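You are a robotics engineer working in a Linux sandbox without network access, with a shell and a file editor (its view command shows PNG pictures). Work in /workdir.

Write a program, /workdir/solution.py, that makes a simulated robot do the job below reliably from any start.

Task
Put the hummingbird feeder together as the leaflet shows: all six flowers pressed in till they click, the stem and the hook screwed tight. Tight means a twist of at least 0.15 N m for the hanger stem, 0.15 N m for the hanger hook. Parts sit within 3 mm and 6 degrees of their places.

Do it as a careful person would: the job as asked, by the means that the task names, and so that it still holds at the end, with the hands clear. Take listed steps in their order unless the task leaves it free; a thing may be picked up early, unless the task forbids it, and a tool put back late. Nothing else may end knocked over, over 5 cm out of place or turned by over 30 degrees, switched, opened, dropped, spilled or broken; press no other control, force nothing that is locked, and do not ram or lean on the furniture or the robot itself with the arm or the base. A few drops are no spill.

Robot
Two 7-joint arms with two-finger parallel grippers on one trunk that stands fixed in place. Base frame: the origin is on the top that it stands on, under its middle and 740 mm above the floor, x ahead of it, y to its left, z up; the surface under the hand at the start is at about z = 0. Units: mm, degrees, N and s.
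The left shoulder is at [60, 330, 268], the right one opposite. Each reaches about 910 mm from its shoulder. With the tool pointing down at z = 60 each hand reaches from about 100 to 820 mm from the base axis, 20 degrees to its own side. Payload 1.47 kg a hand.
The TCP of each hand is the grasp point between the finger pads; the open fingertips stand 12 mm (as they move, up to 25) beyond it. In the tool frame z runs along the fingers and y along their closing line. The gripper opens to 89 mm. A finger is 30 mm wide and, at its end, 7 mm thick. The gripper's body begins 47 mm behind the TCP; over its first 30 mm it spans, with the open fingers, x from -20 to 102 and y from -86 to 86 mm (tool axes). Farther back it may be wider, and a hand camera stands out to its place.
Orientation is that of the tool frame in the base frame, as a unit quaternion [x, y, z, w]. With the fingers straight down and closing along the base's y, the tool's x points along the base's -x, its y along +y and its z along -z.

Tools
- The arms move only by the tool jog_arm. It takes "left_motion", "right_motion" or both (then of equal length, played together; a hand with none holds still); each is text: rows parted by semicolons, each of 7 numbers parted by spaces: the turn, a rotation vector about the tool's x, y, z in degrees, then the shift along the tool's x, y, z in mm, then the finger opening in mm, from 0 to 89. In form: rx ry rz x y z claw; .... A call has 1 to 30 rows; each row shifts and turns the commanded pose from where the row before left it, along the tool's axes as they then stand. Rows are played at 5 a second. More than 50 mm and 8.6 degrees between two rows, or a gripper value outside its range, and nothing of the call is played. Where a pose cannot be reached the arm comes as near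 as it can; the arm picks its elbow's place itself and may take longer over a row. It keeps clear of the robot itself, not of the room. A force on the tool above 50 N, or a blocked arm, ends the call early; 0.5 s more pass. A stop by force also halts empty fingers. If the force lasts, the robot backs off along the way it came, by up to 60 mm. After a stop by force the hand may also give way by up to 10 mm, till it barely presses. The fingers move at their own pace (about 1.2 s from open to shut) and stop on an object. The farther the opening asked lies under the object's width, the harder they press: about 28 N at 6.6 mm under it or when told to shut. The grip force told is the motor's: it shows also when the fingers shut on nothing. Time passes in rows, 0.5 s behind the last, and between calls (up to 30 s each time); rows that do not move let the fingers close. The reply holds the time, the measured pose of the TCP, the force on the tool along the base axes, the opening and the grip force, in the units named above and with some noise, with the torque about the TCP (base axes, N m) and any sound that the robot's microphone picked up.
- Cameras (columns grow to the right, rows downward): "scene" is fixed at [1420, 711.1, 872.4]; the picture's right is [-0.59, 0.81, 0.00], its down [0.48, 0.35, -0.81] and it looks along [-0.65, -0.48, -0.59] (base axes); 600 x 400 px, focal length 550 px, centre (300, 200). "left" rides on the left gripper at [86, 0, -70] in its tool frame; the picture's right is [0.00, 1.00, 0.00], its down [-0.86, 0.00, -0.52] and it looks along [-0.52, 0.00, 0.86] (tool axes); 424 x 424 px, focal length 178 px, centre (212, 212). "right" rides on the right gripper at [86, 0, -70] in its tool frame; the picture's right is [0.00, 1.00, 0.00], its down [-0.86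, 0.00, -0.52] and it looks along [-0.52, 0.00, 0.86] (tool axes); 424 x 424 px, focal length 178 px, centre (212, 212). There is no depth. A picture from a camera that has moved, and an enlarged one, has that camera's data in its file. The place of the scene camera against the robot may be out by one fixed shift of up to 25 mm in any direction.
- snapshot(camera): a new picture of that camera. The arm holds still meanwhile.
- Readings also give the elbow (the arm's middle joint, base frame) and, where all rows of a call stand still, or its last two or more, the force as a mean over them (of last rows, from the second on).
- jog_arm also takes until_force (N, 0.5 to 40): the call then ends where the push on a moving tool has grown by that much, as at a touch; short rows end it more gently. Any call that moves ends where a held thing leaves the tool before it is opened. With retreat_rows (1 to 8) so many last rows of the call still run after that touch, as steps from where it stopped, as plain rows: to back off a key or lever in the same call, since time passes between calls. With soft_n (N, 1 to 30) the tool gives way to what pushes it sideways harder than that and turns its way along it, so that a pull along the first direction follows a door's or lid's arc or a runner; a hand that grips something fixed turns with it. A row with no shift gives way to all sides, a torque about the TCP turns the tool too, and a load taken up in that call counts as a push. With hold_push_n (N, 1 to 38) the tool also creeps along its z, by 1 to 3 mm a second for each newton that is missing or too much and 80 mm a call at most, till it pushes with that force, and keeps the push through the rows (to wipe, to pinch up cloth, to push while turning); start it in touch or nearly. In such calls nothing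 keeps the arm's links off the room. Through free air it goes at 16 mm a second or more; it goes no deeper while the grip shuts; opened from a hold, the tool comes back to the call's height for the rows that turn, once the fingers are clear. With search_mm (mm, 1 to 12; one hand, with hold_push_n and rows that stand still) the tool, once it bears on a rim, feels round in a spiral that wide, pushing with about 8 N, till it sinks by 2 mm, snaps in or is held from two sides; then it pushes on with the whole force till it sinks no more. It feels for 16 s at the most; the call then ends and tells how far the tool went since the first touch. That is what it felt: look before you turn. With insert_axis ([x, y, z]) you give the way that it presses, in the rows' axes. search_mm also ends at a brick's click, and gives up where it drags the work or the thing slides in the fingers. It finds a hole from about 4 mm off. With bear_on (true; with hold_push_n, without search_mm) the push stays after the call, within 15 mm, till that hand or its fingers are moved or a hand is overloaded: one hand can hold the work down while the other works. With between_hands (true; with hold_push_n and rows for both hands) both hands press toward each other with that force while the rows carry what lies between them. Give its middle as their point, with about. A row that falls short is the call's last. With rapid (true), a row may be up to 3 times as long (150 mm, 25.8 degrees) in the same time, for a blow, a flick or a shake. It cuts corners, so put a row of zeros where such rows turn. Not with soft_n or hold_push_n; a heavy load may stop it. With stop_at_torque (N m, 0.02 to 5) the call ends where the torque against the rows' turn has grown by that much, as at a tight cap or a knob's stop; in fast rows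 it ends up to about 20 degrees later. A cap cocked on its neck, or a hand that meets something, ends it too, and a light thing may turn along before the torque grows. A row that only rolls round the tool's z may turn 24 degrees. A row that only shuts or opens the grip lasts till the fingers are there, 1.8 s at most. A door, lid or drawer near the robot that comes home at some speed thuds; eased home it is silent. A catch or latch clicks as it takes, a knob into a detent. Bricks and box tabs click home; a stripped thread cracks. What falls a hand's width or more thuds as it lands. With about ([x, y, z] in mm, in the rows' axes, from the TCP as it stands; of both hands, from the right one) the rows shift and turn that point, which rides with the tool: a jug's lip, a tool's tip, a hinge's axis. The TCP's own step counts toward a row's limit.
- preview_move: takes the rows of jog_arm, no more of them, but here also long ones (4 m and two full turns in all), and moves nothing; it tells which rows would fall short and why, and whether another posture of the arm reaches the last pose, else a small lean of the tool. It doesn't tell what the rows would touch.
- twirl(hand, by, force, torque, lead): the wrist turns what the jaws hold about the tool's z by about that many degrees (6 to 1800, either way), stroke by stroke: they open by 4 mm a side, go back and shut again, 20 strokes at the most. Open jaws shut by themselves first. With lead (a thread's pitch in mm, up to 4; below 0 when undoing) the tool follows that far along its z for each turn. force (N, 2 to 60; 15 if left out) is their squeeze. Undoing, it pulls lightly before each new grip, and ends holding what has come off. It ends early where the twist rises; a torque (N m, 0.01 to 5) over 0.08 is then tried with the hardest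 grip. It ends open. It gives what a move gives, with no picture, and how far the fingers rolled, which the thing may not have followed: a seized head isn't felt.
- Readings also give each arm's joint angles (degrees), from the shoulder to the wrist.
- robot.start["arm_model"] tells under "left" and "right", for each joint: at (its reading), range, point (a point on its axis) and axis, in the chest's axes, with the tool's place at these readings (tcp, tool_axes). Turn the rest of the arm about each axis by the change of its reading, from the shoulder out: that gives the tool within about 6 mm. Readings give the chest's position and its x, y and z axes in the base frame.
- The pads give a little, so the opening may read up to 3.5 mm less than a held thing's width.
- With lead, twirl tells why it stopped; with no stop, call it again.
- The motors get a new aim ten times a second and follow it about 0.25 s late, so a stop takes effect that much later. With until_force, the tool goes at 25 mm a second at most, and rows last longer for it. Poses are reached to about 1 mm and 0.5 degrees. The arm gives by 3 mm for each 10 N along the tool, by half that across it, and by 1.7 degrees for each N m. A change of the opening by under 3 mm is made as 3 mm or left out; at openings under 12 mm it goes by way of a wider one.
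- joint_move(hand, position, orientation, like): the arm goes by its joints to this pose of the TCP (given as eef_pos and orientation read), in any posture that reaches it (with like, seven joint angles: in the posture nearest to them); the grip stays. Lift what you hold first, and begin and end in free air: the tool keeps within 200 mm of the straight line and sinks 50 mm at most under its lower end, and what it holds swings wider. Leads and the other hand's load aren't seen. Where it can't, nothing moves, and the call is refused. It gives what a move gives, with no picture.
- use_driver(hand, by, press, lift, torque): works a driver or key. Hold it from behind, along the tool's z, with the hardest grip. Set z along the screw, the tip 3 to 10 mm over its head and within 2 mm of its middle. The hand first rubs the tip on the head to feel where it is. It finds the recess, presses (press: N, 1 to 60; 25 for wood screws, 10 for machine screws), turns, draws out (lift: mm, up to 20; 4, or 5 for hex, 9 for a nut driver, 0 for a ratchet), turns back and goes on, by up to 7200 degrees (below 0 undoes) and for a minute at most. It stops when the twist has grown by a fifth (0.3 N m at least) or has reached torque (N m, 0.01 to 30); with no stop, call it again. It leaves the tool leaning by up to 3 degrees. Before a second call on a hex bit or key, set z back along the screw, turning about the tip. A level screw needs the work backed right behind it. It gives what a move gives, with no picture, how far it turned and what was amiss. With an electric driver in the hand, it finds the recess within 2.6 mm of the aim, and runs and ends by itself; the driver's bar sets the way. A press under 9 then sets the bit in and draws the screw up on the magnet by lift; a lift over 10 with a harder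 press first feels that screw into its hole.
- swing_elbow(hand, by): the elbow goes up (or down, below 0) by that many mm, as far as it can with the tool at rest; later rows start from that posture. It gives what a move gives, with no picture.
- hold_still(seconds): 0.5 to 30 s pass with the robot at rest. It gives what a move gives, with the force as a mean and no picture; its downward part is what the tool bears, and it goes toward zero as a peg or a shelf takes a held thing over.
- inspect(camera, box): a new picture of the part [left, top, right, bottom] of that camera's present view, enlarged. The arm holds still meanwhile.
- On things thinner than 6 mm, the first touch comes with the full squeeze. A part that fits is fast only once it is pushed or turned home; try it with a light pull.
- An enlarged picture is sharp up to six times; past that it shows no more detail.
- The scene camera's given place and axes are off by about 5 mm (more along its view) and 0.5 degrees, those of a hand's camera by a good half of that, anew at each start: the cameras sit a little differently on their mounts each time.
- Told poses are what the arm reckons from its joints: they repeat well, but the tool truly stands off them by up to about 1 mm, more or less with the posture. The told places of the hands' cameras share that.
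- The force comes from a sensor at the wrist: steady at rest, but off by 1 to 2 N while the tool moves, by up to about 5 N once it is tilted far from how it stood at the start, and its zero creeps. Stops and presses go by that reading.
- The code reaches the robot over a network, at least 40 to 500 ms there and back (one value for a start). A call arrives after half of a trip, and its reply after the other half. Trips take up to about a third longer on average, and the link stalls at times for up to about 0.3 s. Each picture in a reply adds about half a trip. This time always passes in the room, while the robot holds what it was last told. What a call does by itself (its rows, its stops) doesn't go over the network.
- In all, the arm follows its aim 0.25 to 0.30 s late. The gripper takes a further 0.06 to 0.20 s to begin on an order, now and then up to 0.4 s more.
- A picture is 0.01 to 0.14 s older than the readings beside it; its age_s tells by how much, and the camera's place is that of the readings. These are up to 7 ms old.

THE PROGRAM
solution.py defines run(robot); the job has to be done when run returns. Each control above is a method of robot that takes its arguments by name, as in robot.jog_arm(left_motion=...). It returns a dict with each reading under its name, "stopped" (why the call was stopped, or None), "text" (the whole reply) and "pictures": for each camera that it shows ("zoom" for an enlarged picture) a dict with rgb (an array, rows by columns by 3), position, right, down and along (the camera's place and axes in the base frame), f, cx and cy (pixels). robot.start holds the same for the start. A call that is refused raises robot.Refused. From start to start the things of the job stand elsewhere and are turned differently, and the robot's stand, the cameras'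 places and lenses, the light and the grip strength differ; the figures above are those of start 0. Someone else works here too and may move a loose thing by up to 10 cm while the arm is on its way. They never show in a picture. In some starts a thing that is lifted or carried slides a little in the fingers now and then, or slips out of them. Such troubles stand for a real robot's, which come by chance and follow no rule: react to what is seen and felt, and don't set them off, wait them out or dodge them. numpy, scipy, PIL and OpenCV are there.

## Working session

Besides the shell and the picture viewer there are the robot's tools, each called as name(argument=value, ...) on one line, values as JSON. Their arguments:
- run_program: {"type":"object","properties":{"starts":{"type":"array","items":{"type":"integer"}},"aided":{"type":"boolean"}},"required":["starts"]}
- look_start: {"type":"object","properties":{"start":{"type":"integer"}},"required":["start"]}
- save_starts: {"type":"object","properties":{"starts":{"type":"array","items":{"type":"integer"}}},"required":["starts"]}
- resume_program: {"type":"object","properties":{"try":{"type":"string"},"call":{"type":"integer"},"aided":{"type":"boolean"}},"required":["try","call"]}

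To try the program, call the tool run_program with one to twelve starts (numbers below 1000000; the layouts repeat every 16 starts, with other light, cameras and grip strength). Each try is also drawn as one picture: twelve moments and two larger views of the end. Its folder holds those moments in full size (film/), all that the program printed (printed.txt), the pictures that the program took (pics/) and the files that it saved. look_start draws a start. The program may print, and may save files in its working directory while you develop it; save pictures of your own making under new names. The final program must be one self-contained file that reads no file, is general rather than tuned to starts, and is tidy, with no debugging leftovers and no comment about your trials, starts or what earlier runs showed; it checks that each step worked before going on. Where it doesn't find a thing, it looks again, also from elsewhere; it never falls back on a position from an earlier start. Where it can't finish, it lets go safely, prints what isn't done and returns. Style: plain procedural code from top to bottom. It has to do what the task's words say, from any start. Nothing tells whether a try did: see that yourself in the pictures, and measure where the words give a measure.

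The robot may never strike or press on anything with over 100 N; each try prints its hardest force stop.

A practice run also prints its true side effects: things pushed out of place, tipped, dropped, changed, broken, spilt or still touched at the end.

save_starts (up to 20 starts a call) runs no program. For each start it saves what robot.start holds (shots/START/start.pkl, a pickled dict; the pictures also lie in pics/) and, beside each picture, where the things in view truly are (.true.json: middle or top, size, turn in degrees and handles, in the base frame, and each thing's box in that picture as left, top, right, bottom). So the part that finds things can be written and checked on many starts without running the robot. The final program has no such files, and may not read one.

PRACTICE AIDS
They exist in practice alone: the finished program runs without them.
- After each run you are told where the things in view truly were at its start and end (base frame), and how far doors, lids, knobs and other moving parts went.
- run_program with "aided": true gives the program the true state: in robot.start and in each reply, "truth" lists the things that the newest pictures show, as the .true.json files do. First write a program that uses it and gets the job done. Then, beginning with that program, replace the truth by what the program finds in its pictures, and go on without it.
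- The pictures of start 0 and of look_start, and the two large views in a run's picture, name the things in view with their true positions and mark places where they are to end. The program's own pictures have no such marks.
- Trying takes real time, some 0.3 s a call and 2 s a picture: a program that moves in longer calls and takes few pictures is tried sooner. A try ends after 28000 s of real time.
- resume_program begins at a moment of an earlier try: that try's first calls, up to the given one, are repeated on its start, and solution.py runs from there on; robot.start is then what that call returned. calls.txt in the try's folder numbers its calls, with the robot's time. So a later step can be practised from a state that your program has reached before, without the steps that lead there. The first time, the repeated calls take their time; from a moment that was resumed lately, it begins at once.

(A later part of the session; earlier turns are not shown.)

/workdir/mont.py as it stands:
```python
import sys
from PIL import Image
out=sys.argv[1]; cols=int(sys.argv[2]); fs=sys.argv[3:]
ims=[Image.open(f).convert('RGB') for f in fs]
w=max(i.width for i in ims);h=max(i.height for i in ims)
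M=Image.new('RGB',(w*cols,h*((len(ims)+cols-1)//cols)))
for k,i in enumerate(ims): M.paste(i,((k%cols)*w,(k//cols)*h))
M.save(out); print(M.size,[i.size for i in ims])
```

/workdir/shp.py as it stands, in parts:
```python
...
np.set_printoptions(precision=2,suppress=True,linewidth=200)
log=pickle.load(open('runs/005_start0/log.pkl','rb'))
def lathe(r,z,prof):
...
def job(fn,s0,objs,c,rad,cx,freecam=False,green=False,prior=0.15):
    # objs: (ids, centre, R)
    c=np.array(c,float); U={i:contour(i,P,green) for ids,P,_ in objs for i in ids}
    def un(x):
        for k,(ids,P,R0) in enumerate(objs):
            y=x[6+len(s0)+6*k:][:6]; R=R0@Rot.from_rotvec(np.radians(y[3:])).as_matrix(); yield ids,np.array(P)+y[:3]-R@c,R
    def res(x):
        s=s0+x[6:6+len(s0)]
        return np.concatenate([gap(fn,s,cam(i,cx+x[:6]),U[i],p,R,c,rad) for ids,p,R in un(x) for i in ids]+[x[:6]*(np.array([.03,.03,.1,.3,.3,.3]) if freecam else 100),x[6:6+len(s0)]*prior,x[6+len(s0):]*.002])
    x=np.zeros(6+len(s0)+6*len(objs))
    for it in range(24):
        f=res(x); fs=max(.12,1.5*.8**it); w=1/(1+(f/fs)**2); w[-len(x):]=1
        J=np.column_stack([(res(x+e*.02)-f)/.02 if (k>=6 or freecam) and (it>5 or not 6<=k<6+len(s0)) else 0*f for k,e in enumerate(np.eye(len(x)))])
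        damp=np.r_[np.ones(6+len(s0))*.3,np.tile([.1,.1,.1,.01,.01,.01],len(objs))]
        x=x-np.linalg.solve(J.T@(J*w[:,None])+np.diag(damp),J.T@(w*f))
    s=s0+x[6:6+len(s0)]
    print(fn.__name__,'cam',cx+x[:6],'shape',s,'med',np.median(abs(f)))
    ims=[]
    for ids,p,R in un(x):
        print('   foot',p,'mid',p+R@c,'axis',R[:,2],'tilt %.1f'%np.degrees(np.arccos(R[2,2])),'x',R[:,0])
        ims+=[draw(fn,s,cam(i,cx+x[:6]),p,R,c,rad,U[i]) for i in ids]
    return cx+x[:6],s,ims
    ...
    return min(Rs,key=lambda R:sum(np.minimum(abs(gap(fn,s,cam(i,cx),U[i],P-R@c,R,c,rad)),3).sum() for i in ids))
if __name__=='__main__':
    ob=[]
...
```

View /workdir/v/a.png

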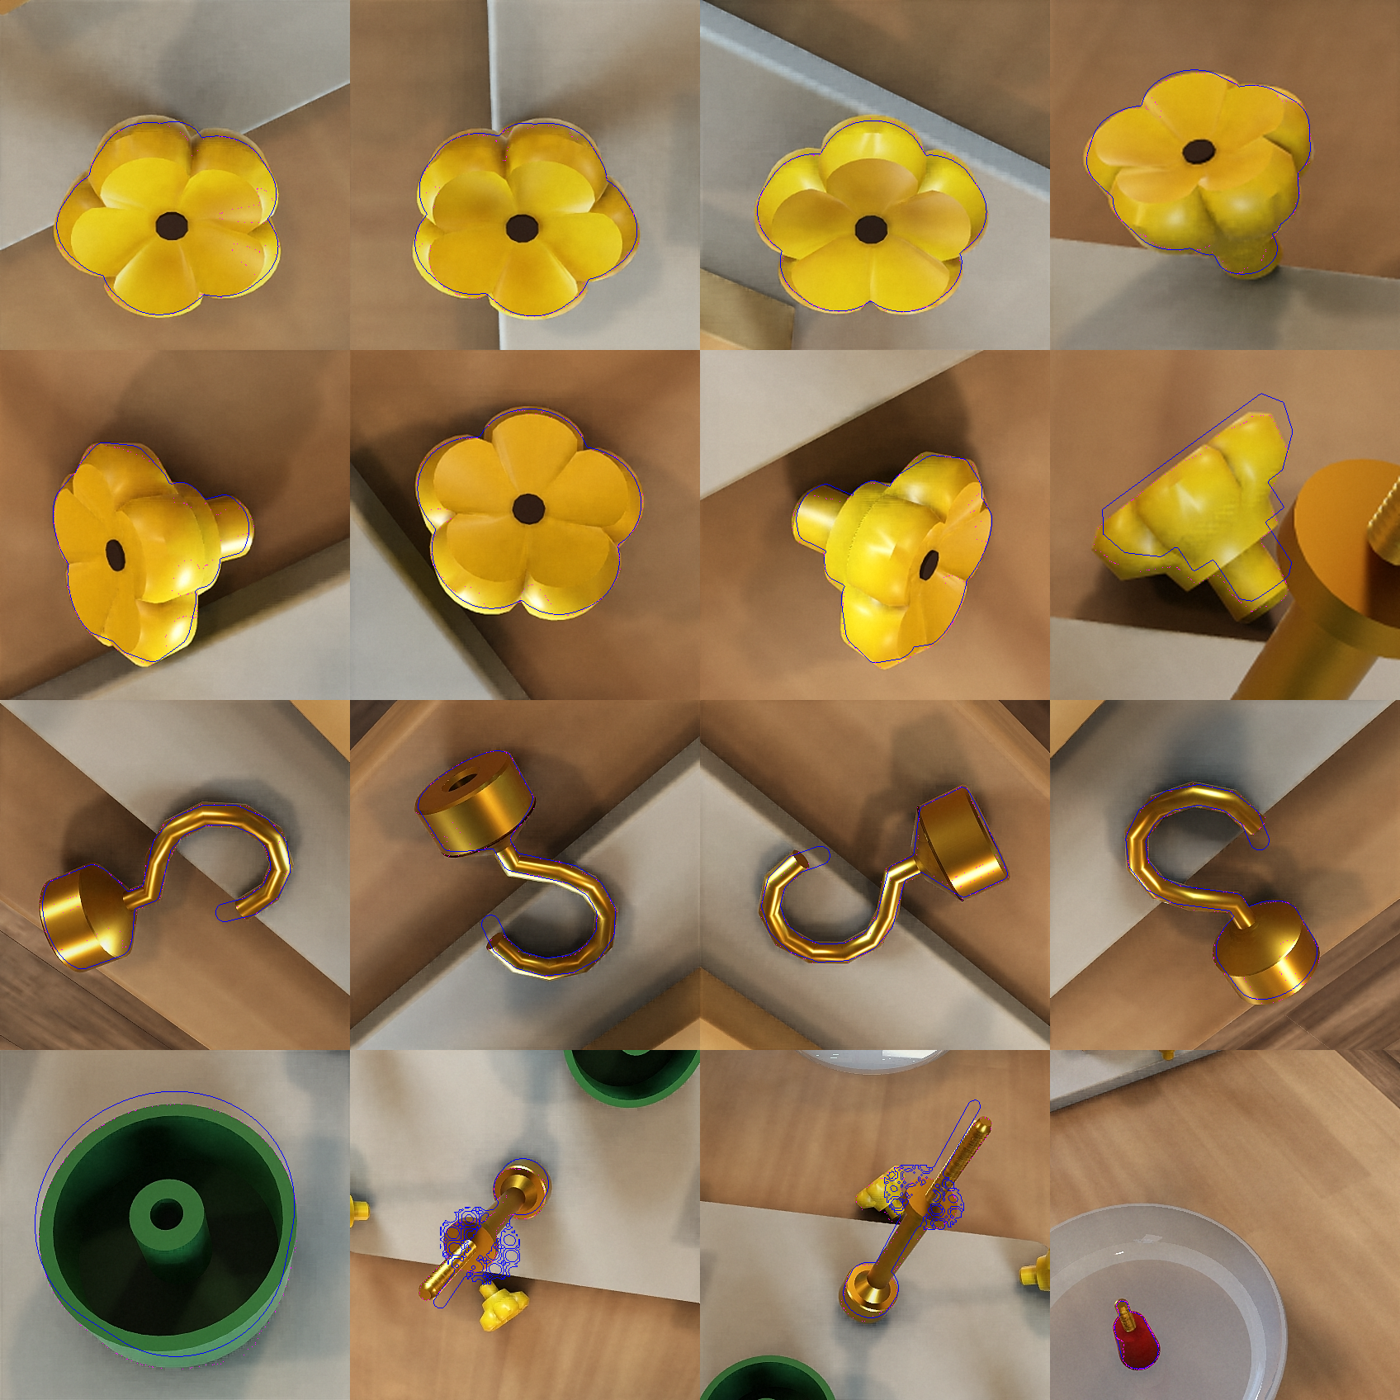

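```bash
cd /workdir; mkdir -p src
cat > src/a_head.py <<'E'
import cv2
import numpy as np
from scipy import ndimage
from scipy.spatial.transform import Rotation

UP = np.array([0.0, 0.0, 1.0])
MOUNT = np.array([86.0, 0.0, -70.0])
E
cat > src/b_geom.py <<'E'


# ---------------------------------------------------------------- geometry

def unit(v):
    return v / np.linalg.norm(v)


def wrap(degrees):
    return (degrees + 180) % 360 - 180


def turn(vector):
    """Rotation matrix of a rotation vector in degrees."""
    return cv2.Rodrigues(np.radians(np.asarray(vector, float)))[0]


def turn_vector(R):
    return Rotation.from_matrix(R).as_rotvec(degrees=True)


def angle(a, b):
    return np.degrees(np.arctan2(np.linalg.norm(np.cross(a, b)), a @ b))


def bearing(v):
    return np.degrees(np.arctan2(v[1], v[0]))


def swing(a, b):
    """The shortest rotation that takes direction a to direction b."""
    axis = np.cross(a, b)
    if np.linalg.norm(axis) < 1e-9:
        axis = np.cross(a, [0.6, 0.8, 0.0])
    return turn(unit(axis) * angle(a, b))


def pose(position=(0, 0, 0), R=np.eye(3)):
    T = np.eye(4)
    T[:3, :3], T[:3, 3] = R, position
    return T


def inverse(T):
    return pose(-T[:3, :3].T @ T[:3, 3], T[:3, :3].T)


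def shifted(T, by):
    return pose(T[:3, 3] + by, T[:3, :3])


def apply(T, points):
    return np.asarray(points, float) @ T[:3, :3].T + T[:3, 3]


def aim(heading, tilt=0.0):
    """Tool orientation: camera side toward `heading`, fingers raised that way by `tilt`."""
    return turn(UP * heading) @ turn([0, -tilt, 0]) @ np.diag([1.0, -1.0, -1.0])
E
cat > src/d_fit.py <<'E'


# ---------------------------------------------------------------- fitting shapes to pictures

def project(view, points):
    local = (np.asarray(points, float) - view["origin"]) @ view["axes"].T
    return view["f"] * local[..., :2] / local[..., 2:] + view["centre"]


def ray(view, pixels):
    flat = (np.asarray(pixels, float) - view["centre"]) / view["f"]
    return np.concatenate([flat, np.ones_like(flat[..., :1])], -1) @ view["axes"]


def at_height(view, pixels, z):
    direction = ray(view, pixels)
    return view["origin"] + direction * (z - view["origin"][2]) / direction[..., 2:]


def scale_at(view, point):
    """Pixels per millimetre at a point."""
    return view["f"] / ((point - view["origin"]) @ view["axes"][2])


def sample(image, pixels):
    pixels = np.ascontiguousarray(pixels, np.float32)
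    return cv2.remap(image, pixels, None, cv2.INTER_LINEAR, borderMode=cv2.BORDER_REPLICATE)


def within(view, pixels, margin=0):
    height, width = view["rgb"].shape[:2]
    return ((pixels >= margin) & (pixels <= [width - 1 - margin, height - 1 - margin])).all(-1)


def silhouette(view, pieces, T):
    """Mask of a shape, and the hull of each of its convex pieces."""
    mask = np.zeros(view["rgb"].shape[:2], np.uint8)
    hulls = []
    for piece in pieces:
        pixels = np.clip(project(view, apply(T, piece)), -5000, 5000)
        order = cv2.convexHull(pixels.astype(np.float32), returnPoints=False)[:, 0]
        cv2.fillConvexPoly(mask, np.round(pixels[order] * 16).astype(np.int32), 1, shift=4)
        order = np.append(order, order[0])
        hulls.append((piece[order], pixels[order]))
    return mask, hulls


def outline(view, pieces, T):
    """Points on the outline of a shape: in its own frame, as pixels, and their normals."""
    mask, hulls = silhouette(view, pieces, T)
    found = []
    for points, pixels in hulls:
        sides = np.diff(pixels, axis=0)
        lengths = np.linalg.norm(sides, axis=1) + 1e-9
        ends = np.cumsum(lengths)
        along = np.arange(0, ends[-1], 4.0)
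        k = np.searchsorted(ends, along)
        back = ((ends[k] - along) / lengths[k])[:, None]
        normals = sides[k, ::-1] * [1, -1] / lengths[k, None]
        found.append(np.hstack([points[k] * back + points[k + 1] * (1 - back), normals]))
    points, normals = np.hsplit(np.vstack(found), [3])
    pixels = project(view, apply(T, points))
    keep = within(view, pixels, 4) & (sample(mask, (pixels + 2.5 * normals)[None])[0] == 0)
    return points[keep], pixels[keep], normals[keep]


def find_edges(view, pixels, normals, reach):
    """Along each normal, the offset to where the part's colour ends, and whether it does."""
    steps = np.arange(-int(reach) - 5, int(reach) + 6)
    lines = pixels[:, None] + normals[:, None] * steps[:, None]
    inside = sample(view["mask"], lines) > 0.5
    ends = inside[:, 4:-5] & ~inside[:, 5:-4]
    k = np.where(ends, np.abs(steps[4:-5]), 1e3).argmin(1) + 4
    rows = np.arange(len(k))
    change = np.linalg.norm(np.diff(sample(view["rgb"], lines), axis=1), axis=2)
    near = k[:, None] + np.arange(-3, 4)
    weight = change[rows[:, None], near] ** 3 + 1e-9
    offsets = (weight * (steps[near] + 0.5)).sum(1) / weight.sum(1)
    hidden = sample(view["hidden"], lines)[rows, k + 4] > 0
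    return offsets, ends.any(1) & ~hidden & within(view, lines[rows, k], 3)


def edge_planes(view, pieces, T, reach):
    """Outline points of a shape, each with the plane through the camera that it should lie in."""
    points, pixels, normals = outline(view, pieces, T)
    if len(points) == 0:
        return points, points
    offsets, good = find_edges(view, pixels, normals, reach * scale_at(view, T[:3, 3]))
    flat = (pixels + normals * offsets[:, None] - view["centre"]) / view["f"]
    planes = np.column_stack([normals, -(normals * flat).sum(1)]) @ view["axes"]
    planes /= np.linalg.norm(planes, axis=1, keepdims=True)
    return points[good], planes[good]
E
cat > fitshape.py <<'E'
import pickle,sys
for f in ['a_head','b_geom','d_fit']: exec(open(f'src/{f}.py').read())
from PIL import Image
np.set_printoptions(precision=2,suppress=True,linewidth=200)
def lathe(prof,c=(0,0),n=36):
    a=np.linspace(0,2*np.pi,n,endpoint=False)
    return np.vstack([np.column_stack([c[0]+r*np.cos(a),c[1]+r*np.sin(a),np.full(n,z)]) for r,z in prof])
def flower(s):
    return [lathe([(s[0]-s[1],0),(s[0],s[1]),(s[0],10)]),lathe([(s[3],s[2]),(s[4],s[5])])]+[lathe([(s[7],s[8]),(s[9],s[10]),(s[11],s[12]),(s[13],s[14])],(s[6]*np.cos(a),s[6]*np.sin(a))) for a in np.arange(5)*2*np.pi/5]
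def hook(s):
    an=np.radians(np.linspace(s[7],s[8],8))
    W=np.array([(0,0,s[3]-2),(0,0,s[4])]+[(s[10]+s[6]*np.sin(a),0,s[5]-s[6]*np.cos(a)) for a in an])
    ball=lathe([(s[9]*np.cos(a),s[9]*np.sin(a)) for a in np.radians([-80,-50,-25,0,25,50,80])],n=12)
    return [lathe([(s[0]-.7,0),(s[0],.7),(s[0],s[1]-.7),(s[0]-.7,s[1]),(s[2],s[3])])]+[np.vstack([ball+a,ball+b]) for a,b in zip(W,W[1:])]
def moat(s): return [lathe([(s[0],0),(s[1],s[2])],n=64)]
def stem(s): return [lathe([(s[0]-.8,0),(s[0],.8),(s[0],s[1]-.8),(s[0]-.8,s[1])]),lathe([(9,s[1]),(s[2],s[1]+5)]),lathe([(s[2],s[1]),(s[2],s[3])]),lathe([(s[4],s[3]),(s[4],s[5])]),lathe([(s[6],s[5]),(s[6],s[7]-1.2),(s[6]-1,s[7])])]
def post(s): return [lathe([(s[0],s[1]),(s[2],s[3])]),lathe([(s[4],s[3]),(s[4],s[5]-1.2),(s[4]-1,s[5])])]
def mkview(e,x,kind):
    _,h,(p,R),pic=e
    a=cv2.GaussianBlur(pic['rgb'].astype(np.float32),(0,0),0.8)
    m=((a[...,1]>1.15*a[...,0])&(a[...,1]>a[...,2])) if kind=='moat' else (1-(a.min(2)+2)/(a.max(2)+2)>0.76)&((a[...,1]>95)|(kind!='flower'))
    m=ndimage.binary_fill_holes(cv2.morphologyEx(m.astype(np.uint8),cv2.MORPH_CLOSE,np.ones((7,7),np.uint8)))
    dR=R@turn(x[3:])@R.T
    return dict(rgb=a,mask=m.astype(np.float32),hidden=np.zeros(m.shape,np.float32),origin=p+R@(MOUNT+x[:3]),axes=np.array([pic['right'],pic['down'],pic['along']])@dR.T,f=pic['f'],centre=np.array([pic['cx'],pic['cy']])-.5,tool=R)
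def joint(log,groups,cx,freecam=True,its=30,zs={}):
    # groups: [fn,s,[(ids,T)]]
    for it in range(its):
        n=6+sum(len(g[1])+6*len(g[2]) for g in groups); Js=[];fs=[];o=6;prior=np.zeros(n);prior[:6]=.02 if freecam else 1e6
        for fn,s,objs in groups:
            P=fn(s); V=np.vstack(P); dV=[(np.vstack(fn(s+e*.01))-V)/.01 for e in np.eye(len(s))]; so=o;o+=len(s); prior[so:o]=.5 if it>8 else 1e6
            from scipy.spatial import cKDTree; tree=cKDTree(V)
            for ids,T in objs:
                for i in ids:
                    v=mkview(log[i],cx,fn.__name__); pts,pl=edge_planes(v,P,T,max(1,6*.85**it)); X=apply(T,pts); J=np.zeros((len(X),n))
                    J[:,:3]=-pl@v['tool'];J[:,3:6]=-np.cross(X-v['origin'],pl)@v['tool']/57.3
                    J[:,o:o+3]=pl;J[:,o+3:o+6]=np.cross(X-T[:3,3],pl)/57.3
                    k=tree.query(pts)[1]
                    for j,d in enumerate(dV): J[:,so+j]=((d[k]@T[:3,:3].T)*pl).sum(1)
                    Js.append(J);fs.append(((X-v['origin'])*pl).sum(1))
                prior[o:o+6]=[.1,.1,.1,.01,.01,.01];o+=6
        J=np.vstack(Js);f=np.concatenate(fs);w=1/(1+(f/max(.15,3*.8**it))**2)
        d=-np.linalg.solve(J.T@(J*w[:,None])+np.diag(prior),J.T@(w*f)); cx=cx+d[:6];o=6
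        for fn,s,objs in groups:
            s+=d[o:o+len(s)];o+=len(s)
            for ids,T in objs: T[:3,3]+=d[o:o+3];T[:3,:3]=turn(d[o+3:o+6])@T[:3,:3];o+=6
    print('cam',cx,'med',np.median(abs(f)));ims=[]
    for fn,s,objs in groups:
        print(fn.__name__,s)
        for ids,T in objs:
            print('   foot',T[:3,3],'axis',T[:3,2],'tilt %.1f'%angle(T[:3,2],UP))
            for i in ids:
                v=mkview(log[i],cx,fn.__name__);im=log[i][3]['rgb'].copy()
                for q in np.round(outline(v,fn(s),T)[1]).astype(int): im[q[1]-1:q[1]+1,q[0]-1:q[0]+1]=(0,0,255)
                ims.append(im)
    return cx,ims
def P(f,z,x):
    z=unit(np.array(z,float));y=unit(np.cross(z,x));return pose(f,np.column_stack([np.cross(y,z),y,z]))
if __name__=='__main__':
    log=pickle.load(open('runs/005_start0/log.pkl','rb'))
    G=[[flower,np.array([4.53,1.,8,7.84,7.84,13.08,7.73,3.05,12.91,7.01,16.42,7.5,20,5.5,23]),[([24,25,26],P([569,440,10],UP,[.68,.73,0])),([43],P([600,166,10],UP,[.98,.17,0])),([27,28,29,42],P([438.4,152.4,3],[.67,-.5,.55],[.45,-.32,-.84]))]],
     [hook,np.array([10.9,11,2.2,16.2,21.1,38,13,50,265,2.05,0]),[([30,31,32,33],P([715.4,270.8,11],[-.95,.3,.07],[-.3,-.95,0]))]],
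     [moat,np.array([27,28,30.]),[([34,35,36,41],P([480,296,10],UP,[1,0,0]))]],
     [stem,np.array([13,12,5,70,12,74,3,110.]),[([37,38,39,40],P([449.5,220,13],[-.24,0,.97],[1,0,0]))]]]
    cx,ims=joint(log,G,np.array([1.6,1.4,-2,.3,0,0]))
    _,i2=joint(log,[[post,np.array([10.5,3,7.5,36,3,60.]),[([14,16,20,22],P([479,-37.4,0],UP,[1,0,0]))]]],np.array([-1.7,-2.4,0,-.08,-.13,-.7]),False)
    ims=[ims[k] for k in (0,3,4,7,8,9,15,19)]
    Image.fromarray(np.vstack([np.hstack(ims[k:k+4]) for k in range(0,8,4)])).save('v/a.png')
E
time python3 fitshape.py
```

```text
cam [0.86 1.93 1.57 0.04 0.39 0.63] med 0.10268218823924968
flower [ 4.3   0.4   8.16  7.83  8.86 12.95  7.64  4.77 13.37  7.54 16.96  8.32 20.92  6.22 23.23]
   foot [569.19 439.95  10.24] axis [-0.01 -0.    1.  ] tilt 0.4
   foot [599.44 166.14  11.47] axis [-0.   -0.01  1.  ] tilt 0.6
   foot [438.36 152.34   3.58] axis [ 0.68 -0.5   0.53] tilt 58.0
hook [ 11.01  11.18   1.42  15.49  21.6   37.93  12.88  42.84 268.82   2.16   0.04]
   foot [715.47 270.42   9.99] axis [-0.95  0.3   0.06] tilt 86.4
moat [26.87 27.98 23.96]
   foot [480.02 295.47  12.88] axis [0. 0. 1.] tilt 0.1
stem [ 12.76  14.12   4.99  71.5    9.96  75.61   2.57 111.31]
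   foot [450.99 219.57  12.72] axis [-0.28  0.01  0.96] tilt 16.3
cam [-1.7  -2.4  -0.   -0.08 -0.13 -0.7 ] med 0.14924638058822026
post [11.11  3.93  7.97 35.56  2.76 59.54]
   foot [479.05 -37.67   0.31] axis [-0.  0.  1.] tilt 0.2
real	0m18.131s
user	0m18.614s
sys	0m0.290s
```

View /workdir/v/a.png

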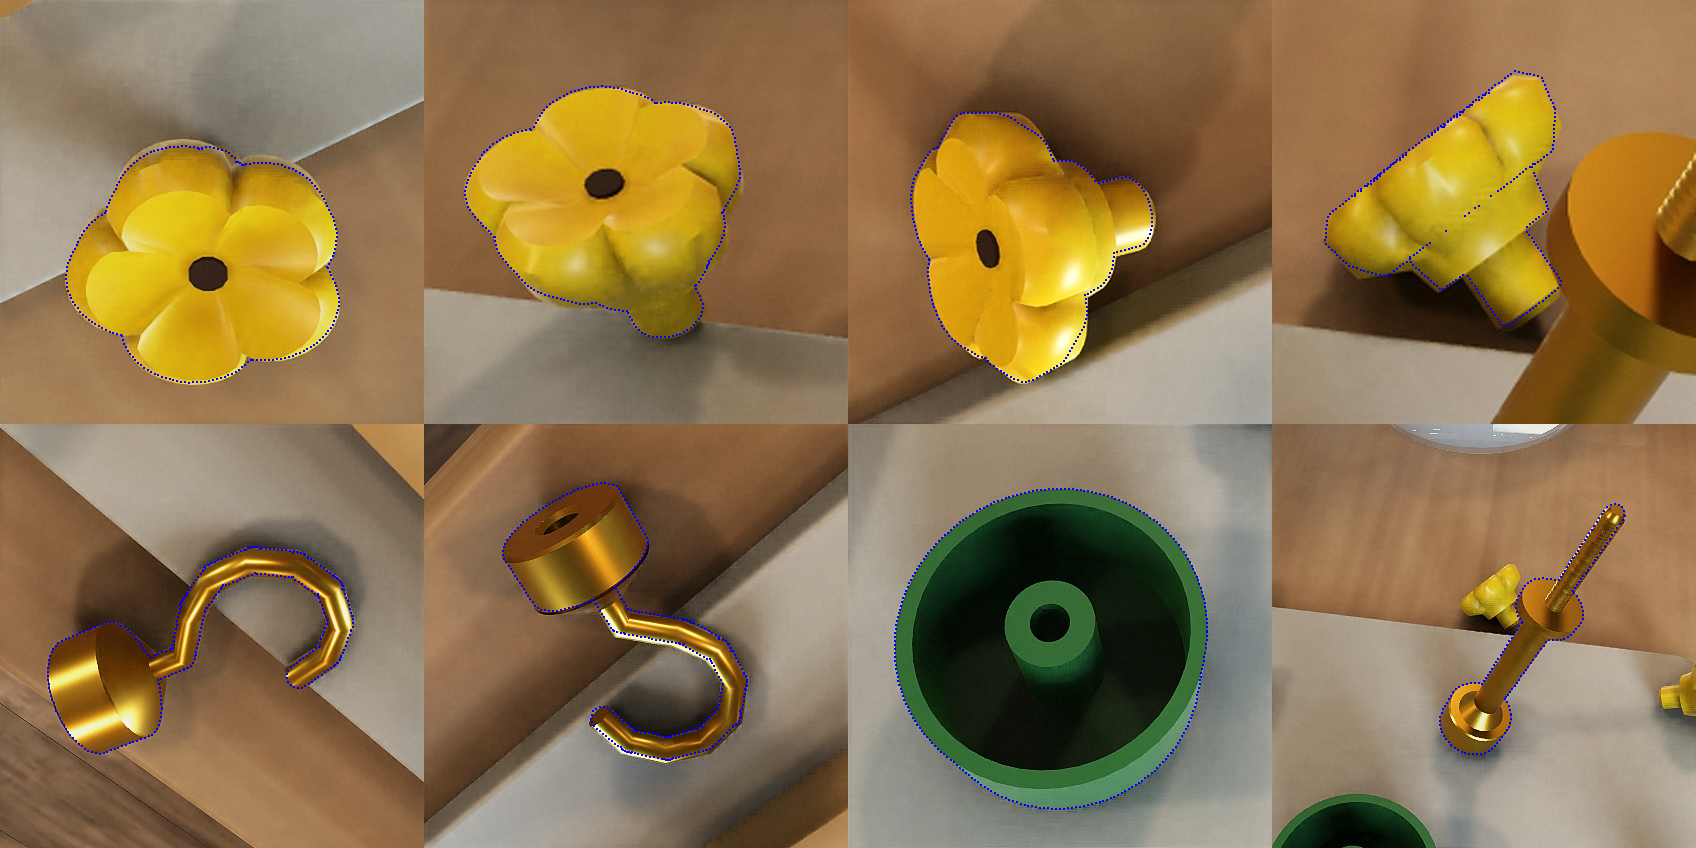

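```bash
cd /workdir
cat > src/c_shapes.py <<'E'


# ---------------------------------------------------------------- shapes of the parts
# A shape is a list of convex pieces. Its origin is the middle of its foot, its z its axis.

def lathe(profile, centre=(0.0, 0.0), sides=32):
    a = np.linspace(0, 2 * np.pi, sides, endpoint=False)
    return np.vstack([np.column_stack([centre[0] + r * np.cos(a), centre[1] + r * np.sin(a), 0 * a + z])
                      for r, z in profile])


def circle(radius, count, first=0.0):
    a = np.radians(first) + np.arange(count) * 2 * np.pi / count
    return np.column_stack([radius * np.cos(a), radius * np.sin(a), 0 * a])


def wire(corners, radius):
    ball = lathe([(radius * np.cos(a), radius * np.sin(a)) for a in np.radians([-75, -40, 0, 40, 75])], sides=10)
    return [np.vstack([ball + a, ball + b]) for a, b in zip(corners, corners[1:])]


PETAL = [(4.8, 13.2), (7.55, 16.8), (8.3, 20.7), (6.2, 23.1)]
BOW = [(12.9 * np.sin(a), 0, 37.9 - 12.9 * np.cos(a)) for a in np.radians(np.linspace(43, 269, 8))]
SHAPES = {
    "flower": [lathe([(3.8, 0), (4.35, 0.6), (4.35, 10)]), lathe([(7.85, 8), (9.1, 14)])]
              + [lathe(PETAL, centre) for centre in circle(7.65, 5)],
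    "hook": [lathe([(10.3, 0), (11, 0.7), (11, 10.5), (10.3, 11.2), (1.5, 15.5)])]
            + wire([(0, 0, 13.5), (0, 0, 21.6)] + BOW, 2.15),
    "moat": [lathe([(26.9, 3), (28, 27)], sides=48), lathe([(8, 0), (8, 30)])],
    "stem": [lathe([(12, 0), (12.8, 0.8), (12.8, 13.3), (12, 14.1)]), lathe([(9, 14), (5, 19)]),
             lathe([(5, 14), (5, 72)]), lathe([(10, 71.3), (10, 75.4)]), lathe([(2.8, 75), (2.8, 109.3), (1.8, 110.5)])],
    "post": [lathe([(11.1, 4.2), (8, 35.8)]), lathe([(2.8, 35), (2.8, 58.6), (1.8, 59.8)])],
}
E
cat > src/e_arm.py <<'E'


# ---------------------------------------------------------------- the arms

def chain(hand, joints):
    """Axes and points of an arm's joints, and the pose of its tool."""
    arm = state["arms"][hand]
    R, offset = np.eye(3), state["chest"]
    axes, points = [], []
    for axis, point, change in zip(arm["axis"], arm["point"], joints - arm["at"]):
        axes.append(R @ axis)
        points.append(R @ point + offset)
        R = R @ turn(axis * change)
        offset = points[-1] - R @ point
    return np.array(axes), np.array(points), pose(R @ arm["tcp"] + offset, R @ arm["tool_axes"].T)


def shoulder(hand):
    return state["arms"][hand]["point"][0] + state["chest"]


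def converge(hand, T, joints):
    """Joint angles near the given ones that reach T with the elbow up; None if there are none."""
    low, high = state["arms"][hand]["range"].T
    freedom = np.array([1, 1, 0.15, 1, 1, 1, 2.0])
    for _ in range(25):
        axes, points, now = chain(hand, joints)
        error = np.concatenate([(T[:3, 3] - now[:3, 3]) / 5, np.degrees(cv2.Rodrigues(T[:3, :3] @ now[:3, :3].T)[0][:, 0])])
        if np.abs(error).max() < 0.1:
            return joints
        J = np.vstack([np.radians(np.cross(axes, now[:3, 3] - points).T) / 5, axes.T]) * freedom
        step = freedom * (J.T @ np.linalg.solve(J @ J.T + 0.002 * np.eye(6), error))
        joints = joints + step * min(1, 30 / np.abs(step).max())
        joints = np.clip(joints, low + [8, 8, 8, 25, 8, 8, 12], high - [8, 8, 8, 12, 8, 8, 12])
    return None


def posture(hand, T):
    """The most comfortable joint angles for a tool pose; None if it is out of reach."""
    wrist = T[:3, 3] - 247 * T[:3, 2] - shoulder(hand)
    if np.linalg.norm(wrist) > 725:
        return None
    side = 1 if hand == "left" else -1
    lean = T[:3, 2] @ np.cross(UP, unit(wrist * [1, 1, 0]))
    roll = wrap(bearing(T[:3, 1]) + 90 - bearing(wrist))
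    for twist in (0, 70, -70) if abs(lean) > 0.3 else (0,):
        seed = np.array([-side * bearing(wrist), 20, 0, 110, twist, 45, side * roll])
        joints = converge(hand, T, seed)
        if joints is not None and abs(joints[2]) < 45 and abs(joints[4]) < 125:
            return joints
    return None


def command(name, **arguments):
    """Call the robot and keep its readings."""
    reply = getattr(state["robot"], name)(**arguments)
    if "time" in reply:
        state["reading"] = reply
    return reply


def read(hand, name):
    return np.array(state["reading"][f"{hand}_{name}"], float)


def tool(hand):
    return pose(read(hand, "eef_pos"), Rotation.from_quat(read(hand, "orientation")).as_matrix())


def play(hand, rows, **options):
    """Play rows of (turn, shift) with the present finger setting, in calls of 30 at the most."""
    for first in range(0, len(rows), 30):
        text = "; ".join(" ".join(f"{v:.3f}" for v in [*row, state["claw"][hand]]) for row in rows[first:first + 30])
        reply = command("jog_arm", **{hand + "_motion": text}, **options)
        if reply["stopped"]:
            break
    return reply


def glide(hand, goal, step=30.0, **options):
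    """Move the tool on a straight line to a pose."""
    start = tool(hand)
    shift = goal[:3, 3] - start[:3, 3]
    spin = turn_vector(start[:3, :3].T @ goal[:3, :3])
    count = int(max(np.linalg.norm(shift) / step, np.linalg.norm(spin) / 7)) + 1
    rows = [np.concatenate([spin, (start[:3, :3] @ turn(spin * k / count)).T @ shift]) / count for k in range(count)]
    return play(hand, rows + [np.zeros(6)], **options)


def set_claw(hand, opening):
    """Drive the fingers to an opening and tell where they stopped."""
    state["claw"][hand] = float(np.clip(opening, 0, 89))
    play(hand, [np.zeros(6)] * 2)
    return float(read(hand, "grip_width"))


def swing_to(hand, T, joints):
    return command("joint_move", hand=hand, position=T[:3, 3].tolist(),
                   orientation=Rotation.from_matrix(T[:3, :3]).as_quat().tolist(), like=joints.tolist())


def begin(robot):
    start = robot.start
    state.clear()
    state.update(robot=robot, reading=start, chest=np.array(start["chest position"], float), claw={}, arms={},
                 mount={}, scene=start["pictures"]["scene"])
    for hand in HANDS:
        state["arms"][hand] = {key: np.array(value, float) for key, value in start["arm_model"][hand].items()}
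        state["claw"][hand] = 89.0
        state["mount"][hand] = np.zeros(6)
E
cat >> src/a_head.py <<'E'
HANDS = ("left", "right")
CAMERA_AXES = np.array([[0.0, 1.0, 0.0], [-0.856, 0.0, -0.517], [-0.517, 0.0, 0.856]])

state = {}
E
cat > src/f_see.py <<'E'


# ---------------------------------------------------------------- pictures

def mounted(view):
    """Set the place of a hand's picture from the tool's pose and the camera's measured seat."""
    T, error = view["tool"], state["mount"][view["hand"]]
    view["origin"] = apply(T, MOUNT + error[:3])
    view["axes"] = view["told_axes"] @ turn(T[:3, :3] @ error[3:]).T
    return view


def as_view(camera, picture):
    axes = np.array([picture["right"], picture["down"], picture["along"]], float)
    view = {"rgb": cv2.GaussianBlur(picture["rgb"].astype(np.float32), (0, 0), 0.7), "f": picture["f"],
            "centre": np.array([picture["cx"], picture["cy"]]) - 0.5}
    if camera == "scene":
        return dict(view, origin=np.array(picture["position"], float), axes=axes)
    return mounted(dict(view, hand=camera, tool=tool(camera), told_axes=axes))


def snapshot(camera):
    return as_view(camera, command("snapshot", camera=camera)["pictures"][camera])


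def close_up(camera, point, size):
    """An enlarged picture, `size` millimetres across, of the place round a point."""
    if camera == "scene":
        view = as_view(camera, state["scene"])
    else:
        T = tool(camera)
        view = mounted({"hand": camera, "tool": T, "told_axes": CAMERA_AXES @ T[:3, :3].T,
                        "f": 178.1, "centre": np.array([212.0, 212.0])})
    half = np.clip(size / 2 * scale_at(view, point), 35, 211)
    middle = np.clip(project(view, point), half, 2 * view["centre"] - half)
    box = np.round(np.concatenate([middle - half, middle + half])).astype(int).tolist()
    return as_view(camera, command("inspect", camera=camera, box=box)["pictures"]["zoom"])


def colour_mask(view, kind):
    """Where a picture has the colour of a kind of part."""
    r, g, b = np.moveaxis(view["rgb"] + 2, 2, 0)
    if kind == "moat":
        return (g > 1.2 * r) & (g > 1.05 * b) & (g > 14)
    if kind == "red":
        return (g < 0.42 * r) & (b < 0.45 * r) & (r > 45)
    golden = (b < 0.23 * np.maximum(r, g)) & (g > 0.42 * r) & (g < 1.25 * r) & (r > 40)
    if kind == "flower":
        return golden & (g > 75)
    return golden | colour_mask(view, "red") if kind == "post" else golden


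def prepared(view, kind, point):
    """A picture with the masks that the fit of a part near a point needs."""
    size = int(1.0 * scale_at(view, point)) | 1
    disc = cv2.getStructuringElement(cv2.MORPH_ELLIPSE, (size, size))
    mask = ndimage.binary_fill_holes(cv2.morphologyEx(colour_mask(view, kind).astype(np.uint8), cv2.MORPH_CLOSE, disc))
    dark = (view["rgb"].max(2) < 60) & (np.ptp(view["rgb"], axis=2) < 14) & ~mask
    return dict(view, mask=mask.astype(np.float32), hidden=dark.astype(np.float32))


def refine(views, kind, T, reaches=(6, 4, 3, 2, 1.5, 1, 1, 1, 1, 1), stiffness=(0.1, 0.01)):
    """Move a part's pose until its outline lies on the edges in the pictures."""
    pieces = SHAPES[kind]
    middle = np.vstack(pieces).mean(0)
    for reach in reaches:
        pivot = apply(T, middle)
        rows, misses = [], []
        for view in views:
            points, planes = edge_planes(view, pieces, T, reach)
            points = apply(T, points)
            rows.append(np.hstack([planes, np.radians(np.cross(points - pivot, planes))]))
            misses.append(((points - view["origin"]) * planes).sum(1))
        J, miss = np.vstack(rows), np.concatenate(misses)
        weight = 1 / (1 + (miss / max(0.2, reach / 2 - 0.3)) ** 2)
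        step = -np.linalg.solve(J.T @ (J * weight[:, None]) + np.diag(np.repeat(stiffness, 3)), J.T @ (weight * miss))
        T = pose(pivot + step[:3], turn(step[3:])) @ shifted(T, -pivot)
    return T
E
cat > src/x_dev.py <<'E'

import pickle
from PIL import Image
np.set_printoptions(precision=1,suppress=True,linewidth=200)
def show(h,tag=''):
    r=state['reading']; T=tool(h)
    extra=[l[:230] for l in r['text'].split('\n') if not l.startswith(('left_','right_','chest','time','left joints','right joints'))]
    print(tag,'t',r['time'],T[:3,3],'hd %.1f tl %.1f'%(wrap(bearing(T[:3,1])+90),angle(T[:3,2],-UP)),'F',r[h+'_force'],'T',r[h+'_ft_torque'],'w',r[h+'_grip_width'],r[h+'_finger_force'],extra or '')
def fly(h,p,hd,tl=0):
    T=pose(p,aim(hd,tl)); q=posture(h,T); swing_to(h,T,q); return q
def line(h,p,step=30,**k): return glide(h,pose(p,tool(h)[:3,:3]),step,**k)
def save(name,view,kind=None,T=None):
    im=np.clip(view['rgb'],0,255).astype(np.uint8)
    if kind:
        for q in np.round(outline(view,SHAPES[kind],T)[1]).astype(int): im[q[1]-1:q[1]+1,q[0]-1:q[0]+1]=(0,0,255)
    Image.fromarray(im).save(name+'.png')
def holes(view,z):
    r=view['rgb'][...,0]; bg=cv2.medianBlur(np.clip(r,0,255).astype(np.uint8),91).astype(np.float32)
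    n,lab,st,ce=cv2.connectedComponentsWithStats((r<.72*bg).astype(np.uint8))
    return [at_height(view,ce[i],z) for i in range(1,n) if 150<st[i,4]<2500 and st[i,4]>0.68*st[i,2]*st[i,3]]
def cal0():
    state['mount']['left']=np.array([.86,1.93,1.57,.04,.39,.63]);state['mount']['right']=np.array([-1.7,-2.4,0,-.08,-.13,-.7])
E
cat > mk.sh <<'E'
#!/bin/bash
cd /workdir; cat src/[a-w]_*.py src/x_dev.py "$1" > solution.py; python3 -m py_compile solution.py
E
chmod +x mk.sh; cat > e.py <<'E'
def run(robot):
    begin(robot); cal0(); h='right'
    q=fly(h,[560,-293,300],0); show(h); print(q,read(h,'joint angles'))
    goal=pose([633.1,-294.1,90],aim(0)); glide(h,goal); show(h)
    for k in range(3): glide(h,goal); show(h,'again')
    play(h,[np.zeros(6)]*3); show(h,'zero')
    set_claw(h,50)
    line(h,[633.1,-294.1,49.5],10); show(h)
    set_claw(h,0); show(h,'grip'); 
    line(h,[633.1,-294.1,130]); show(h,'lift')
    command('hold_still',seconds=1); show(h)
    save('held',close_up(h,np.array([633,-294,105.]),140))
    fly(h,[633,-200,260],30,80); show(h)
    save('under',close_up('scene',apply(tool(h),[0,0,30]),200))
    fly(h,[633,-294,150],0); show(h)
    fly(h,[552,-60,170],20); show(h)
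    save('sc',close_up('scene',np.array([552,-6,60.]),300))
    line(h,[633.1,-294.1,170]); glide(h,pose([633.1,-294.1,60],aim(0))); line(h,[633.1,-294.1,45],2,until_force=3); show(h); set_claw(h,60)
    line(h,[633.1,-294.1,170])
E
./mk.sh e.py
```

```text
(no output)
```

run_program(starts=[0])

```text
start 0: the program crashed; ended at 24 s after 15 calls; force stops 0; side effects: hf cover is still touched; picture: runs/006_start0/film.png
truly, at the start (base frame, mm): feeder dish middle [552.0, -6.0, 30.0], turned 171.0 degrees; feeder cover middle [634.0, -293.0, 24.0], turned 106.0 degrees; ant moat middle [480.0, 296.0, 25.0], turned 151.0 degrees; feeder flower middle [600.0, 166.0, 22.0], turned 27.0 degrees; feeder flower middle [569.0, 440.0, 22.0], turned 136.0 degrees; feeder flower middle [364.0, 298.0, 22.0], turned 148.0 degrees; feeder flower middle [365.0, 194.0, 19.0], turned 84.0 degrees; feeder flower middle [446.0, 147.0, 9.0], turned -106.0 degrees; feeder flower middle [664.0, 431.0, 22.0], turned 134.0 degrees; hanger stem middle [450.0, 220.0, 65.0], turned 90.0 degrees; hanger hook middle [690.0, 279.0, 12.0], turned -108.0 degrees; feeder leaflet middle [202.0, 8.0, 133.0], turned 81.0 degrees; white peg board middle [520.0, 305.0, 12.0], turned 90.0 degrees
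truly, at the end (base frame, mm): feeder dish middle [552.0, -6.0, 30.0], turned 171.0 degrees; feeder cover middle [655.0, -187.0, 256.0], turned 123.0 degrees; ant moat middle [480.0, 296.0, 25.0], turned 151.0 degrees; feeder flower middle [600.0, 166.0, 22.0], turned 27.0 degrees; feeder flower middle [569.0, 440.0, 22.0], turned 136.0 degrees; feeder flower middle [364.0, 298.0, 22.0], turned 148.0 degrees; feeder flower middle [365.0, 194.0, 19.0], turned 84.0 degrees; feeder flower middle [446.0, 147.0, 9.0], turned -106.0 degrees; feeder flower middle [664.0, 431.0, 22.0], turned 134.0 degrees; hanger stem middle [450.0, 220.0, 65.0], turned 90.0 degrees; hanger hook middle [690.0, 279.0, 12.0], turned -108.0 degrees; white cutting board middle [537.0, -344.0, 5.0], turned 95.0 degrees; white peg board middle [520.0, 305.0, 12.0], turned 90.0 degrees
 t 3.5 [ 560.3 -293.1  300.4] hd -0.1 tl 0.3 F [0.1, 0.1, -0.3] T [-0.01, 0.02, 0.0] w 88.9 0.2 
[  4.2   4.3   0.  100.    0.   75.7   4.2] [ 7.2  4.4 -3.2 99.7  0.5 76.   3.9]
 t 6.0 [ 632.9 -294.3   89. ] hd 0.1 tl 0.3 F [0.2, -0.1, -0.3] T [0.01, 0.03, 0.0] w 88.9 0.0 
again t 7.0 [ 633.5 -295.1   90.6] hd 0.1 tl 0.2 F [0.3, 0.0, -0.1] T [0.01, 0.06, 0.0] w 88.9 0.0 
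again t 8.1 [ 633.4 -293.4   90. ] hd 0.1 tl 0.5 F [0.3, 0.2, -0.3] T [-0.04, 0.05, 0.0] w 88.9 0.1 
again t 9.2 [ 632.7 -294.1   90.3] hd -0.5 tl 0.4 F [0.4, -0.1, 0.1] T [0.01, 0.06, -0.01] w 88.9 0.2 
zero t 10.5 [ 632.5 -294.    90.2] hd -0.5 tl 0.4 F [0.3, 0.0, 0.2] T [0.01, 0.05, -0.01] w 88.9 0.0 
 t 14.3 [ 633.1 -294.4   49.7] hd -0.5 tl 0.4 F [0.4, 0.3, 0.2] T [-0.04, 0.07, 0.0] w 50.2 0.1 
grip t 15.9 [ 632.9 -294.6   49.8] hd -0.5 tl 0.5 F [-0.3, 0.5, 0.9] T [0.24, -0.01, 0.04] w 30.8 28.4 
lift t 17.4 [ 633.6 -294.   129.4] hd -0.5 tl 0.4 F [0.3, 0.2, -1.4] T [-0.03, 0.05, -0.01] w 30.8 28.2 
 t 19.1 [ 633.6 -294.   129.7] hd -0.5 tl 0.4 F [0.2, 0.1, -1.4] T [-0.01, 0.04, -0.01] w 30.8 28.0 
 t 23.1 [ 632.8 -200.3  259.7] hd 30.0 tl 79.7 F [-0.7, 0.9, -1.7] T [-0.01, -0.03, -0.13] w 30.8 28.6 
Traceback (most recent call last):
  File "solution.py", line 419, in run
    fly(h,[633,-294,150],0); show(h)
    ~~~^^^^^^^^^^^^^^^^^^^^
  File "solution.py", line 392, in fly
    T=pose(p,aim(hd,tl)); q=posture(h,T); swing_to(h,T,q); return q
                                          ~~~~~~~~^^^^^^^
  File "solution.py", line 292, in swing_to
    return command("joint_move", hand=hand, position=T[:3, 3].tolist(),
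  File "solution.py", line 250, in command
    reply = getattr(state["robot"], name)(**arguments)
Refused: it found no way there; nothing moved
```

```bash
cd /workdir; python3 mont.py v/a.png 2 runs/006_start0/held.png runs/006_start0/under.png; cat > e.py <<'E'
def run(robot):
    begin(robot); cal0(); h='right'
    fly(h,[560,-293,200],0)
    def P(): T=tool(h); return np.r_[T[:3,3]-T0[:3,3],turn_vector(T[:3,:3]@T0[:3,:3].T)]
    T0=tool(h)
    for name,d,kw in [('5mm',5,{}),('.3mm',.3,{}),('uf',3,dict(until_force=5)),('soft',3,dict(soft_n=5))]:
        out=[]
        for k in range(8):
            play(h,[np.r_[0,0,0,0,0,d],np.zeros(6)],**kw); out.append(P()+[0,0,d,0,0,0])
            play(h,[np.r_[0,0,0,0,0,-d],np.zeros(6)],**kw); out.append(P())
        print(name); print(np.array(out).T)
    out=[]
    for k in range(10):
        play(h,[np.r_[0,0,0,0,0,0]]*2); out.append(P())
    print(np.array(out).T)
    out=[]
    for k in range(10):
        play(h,[np.r_[0,0,0,0,0,1],np.r_[0,0,0,0,0,-1]]*6+[np.zeros(6)]); out.append(P())
    print(np.array(out).T)
E
./mk.sh e.py
```

```text
(1200, 424) [(424, 424), (600, 400)]
```

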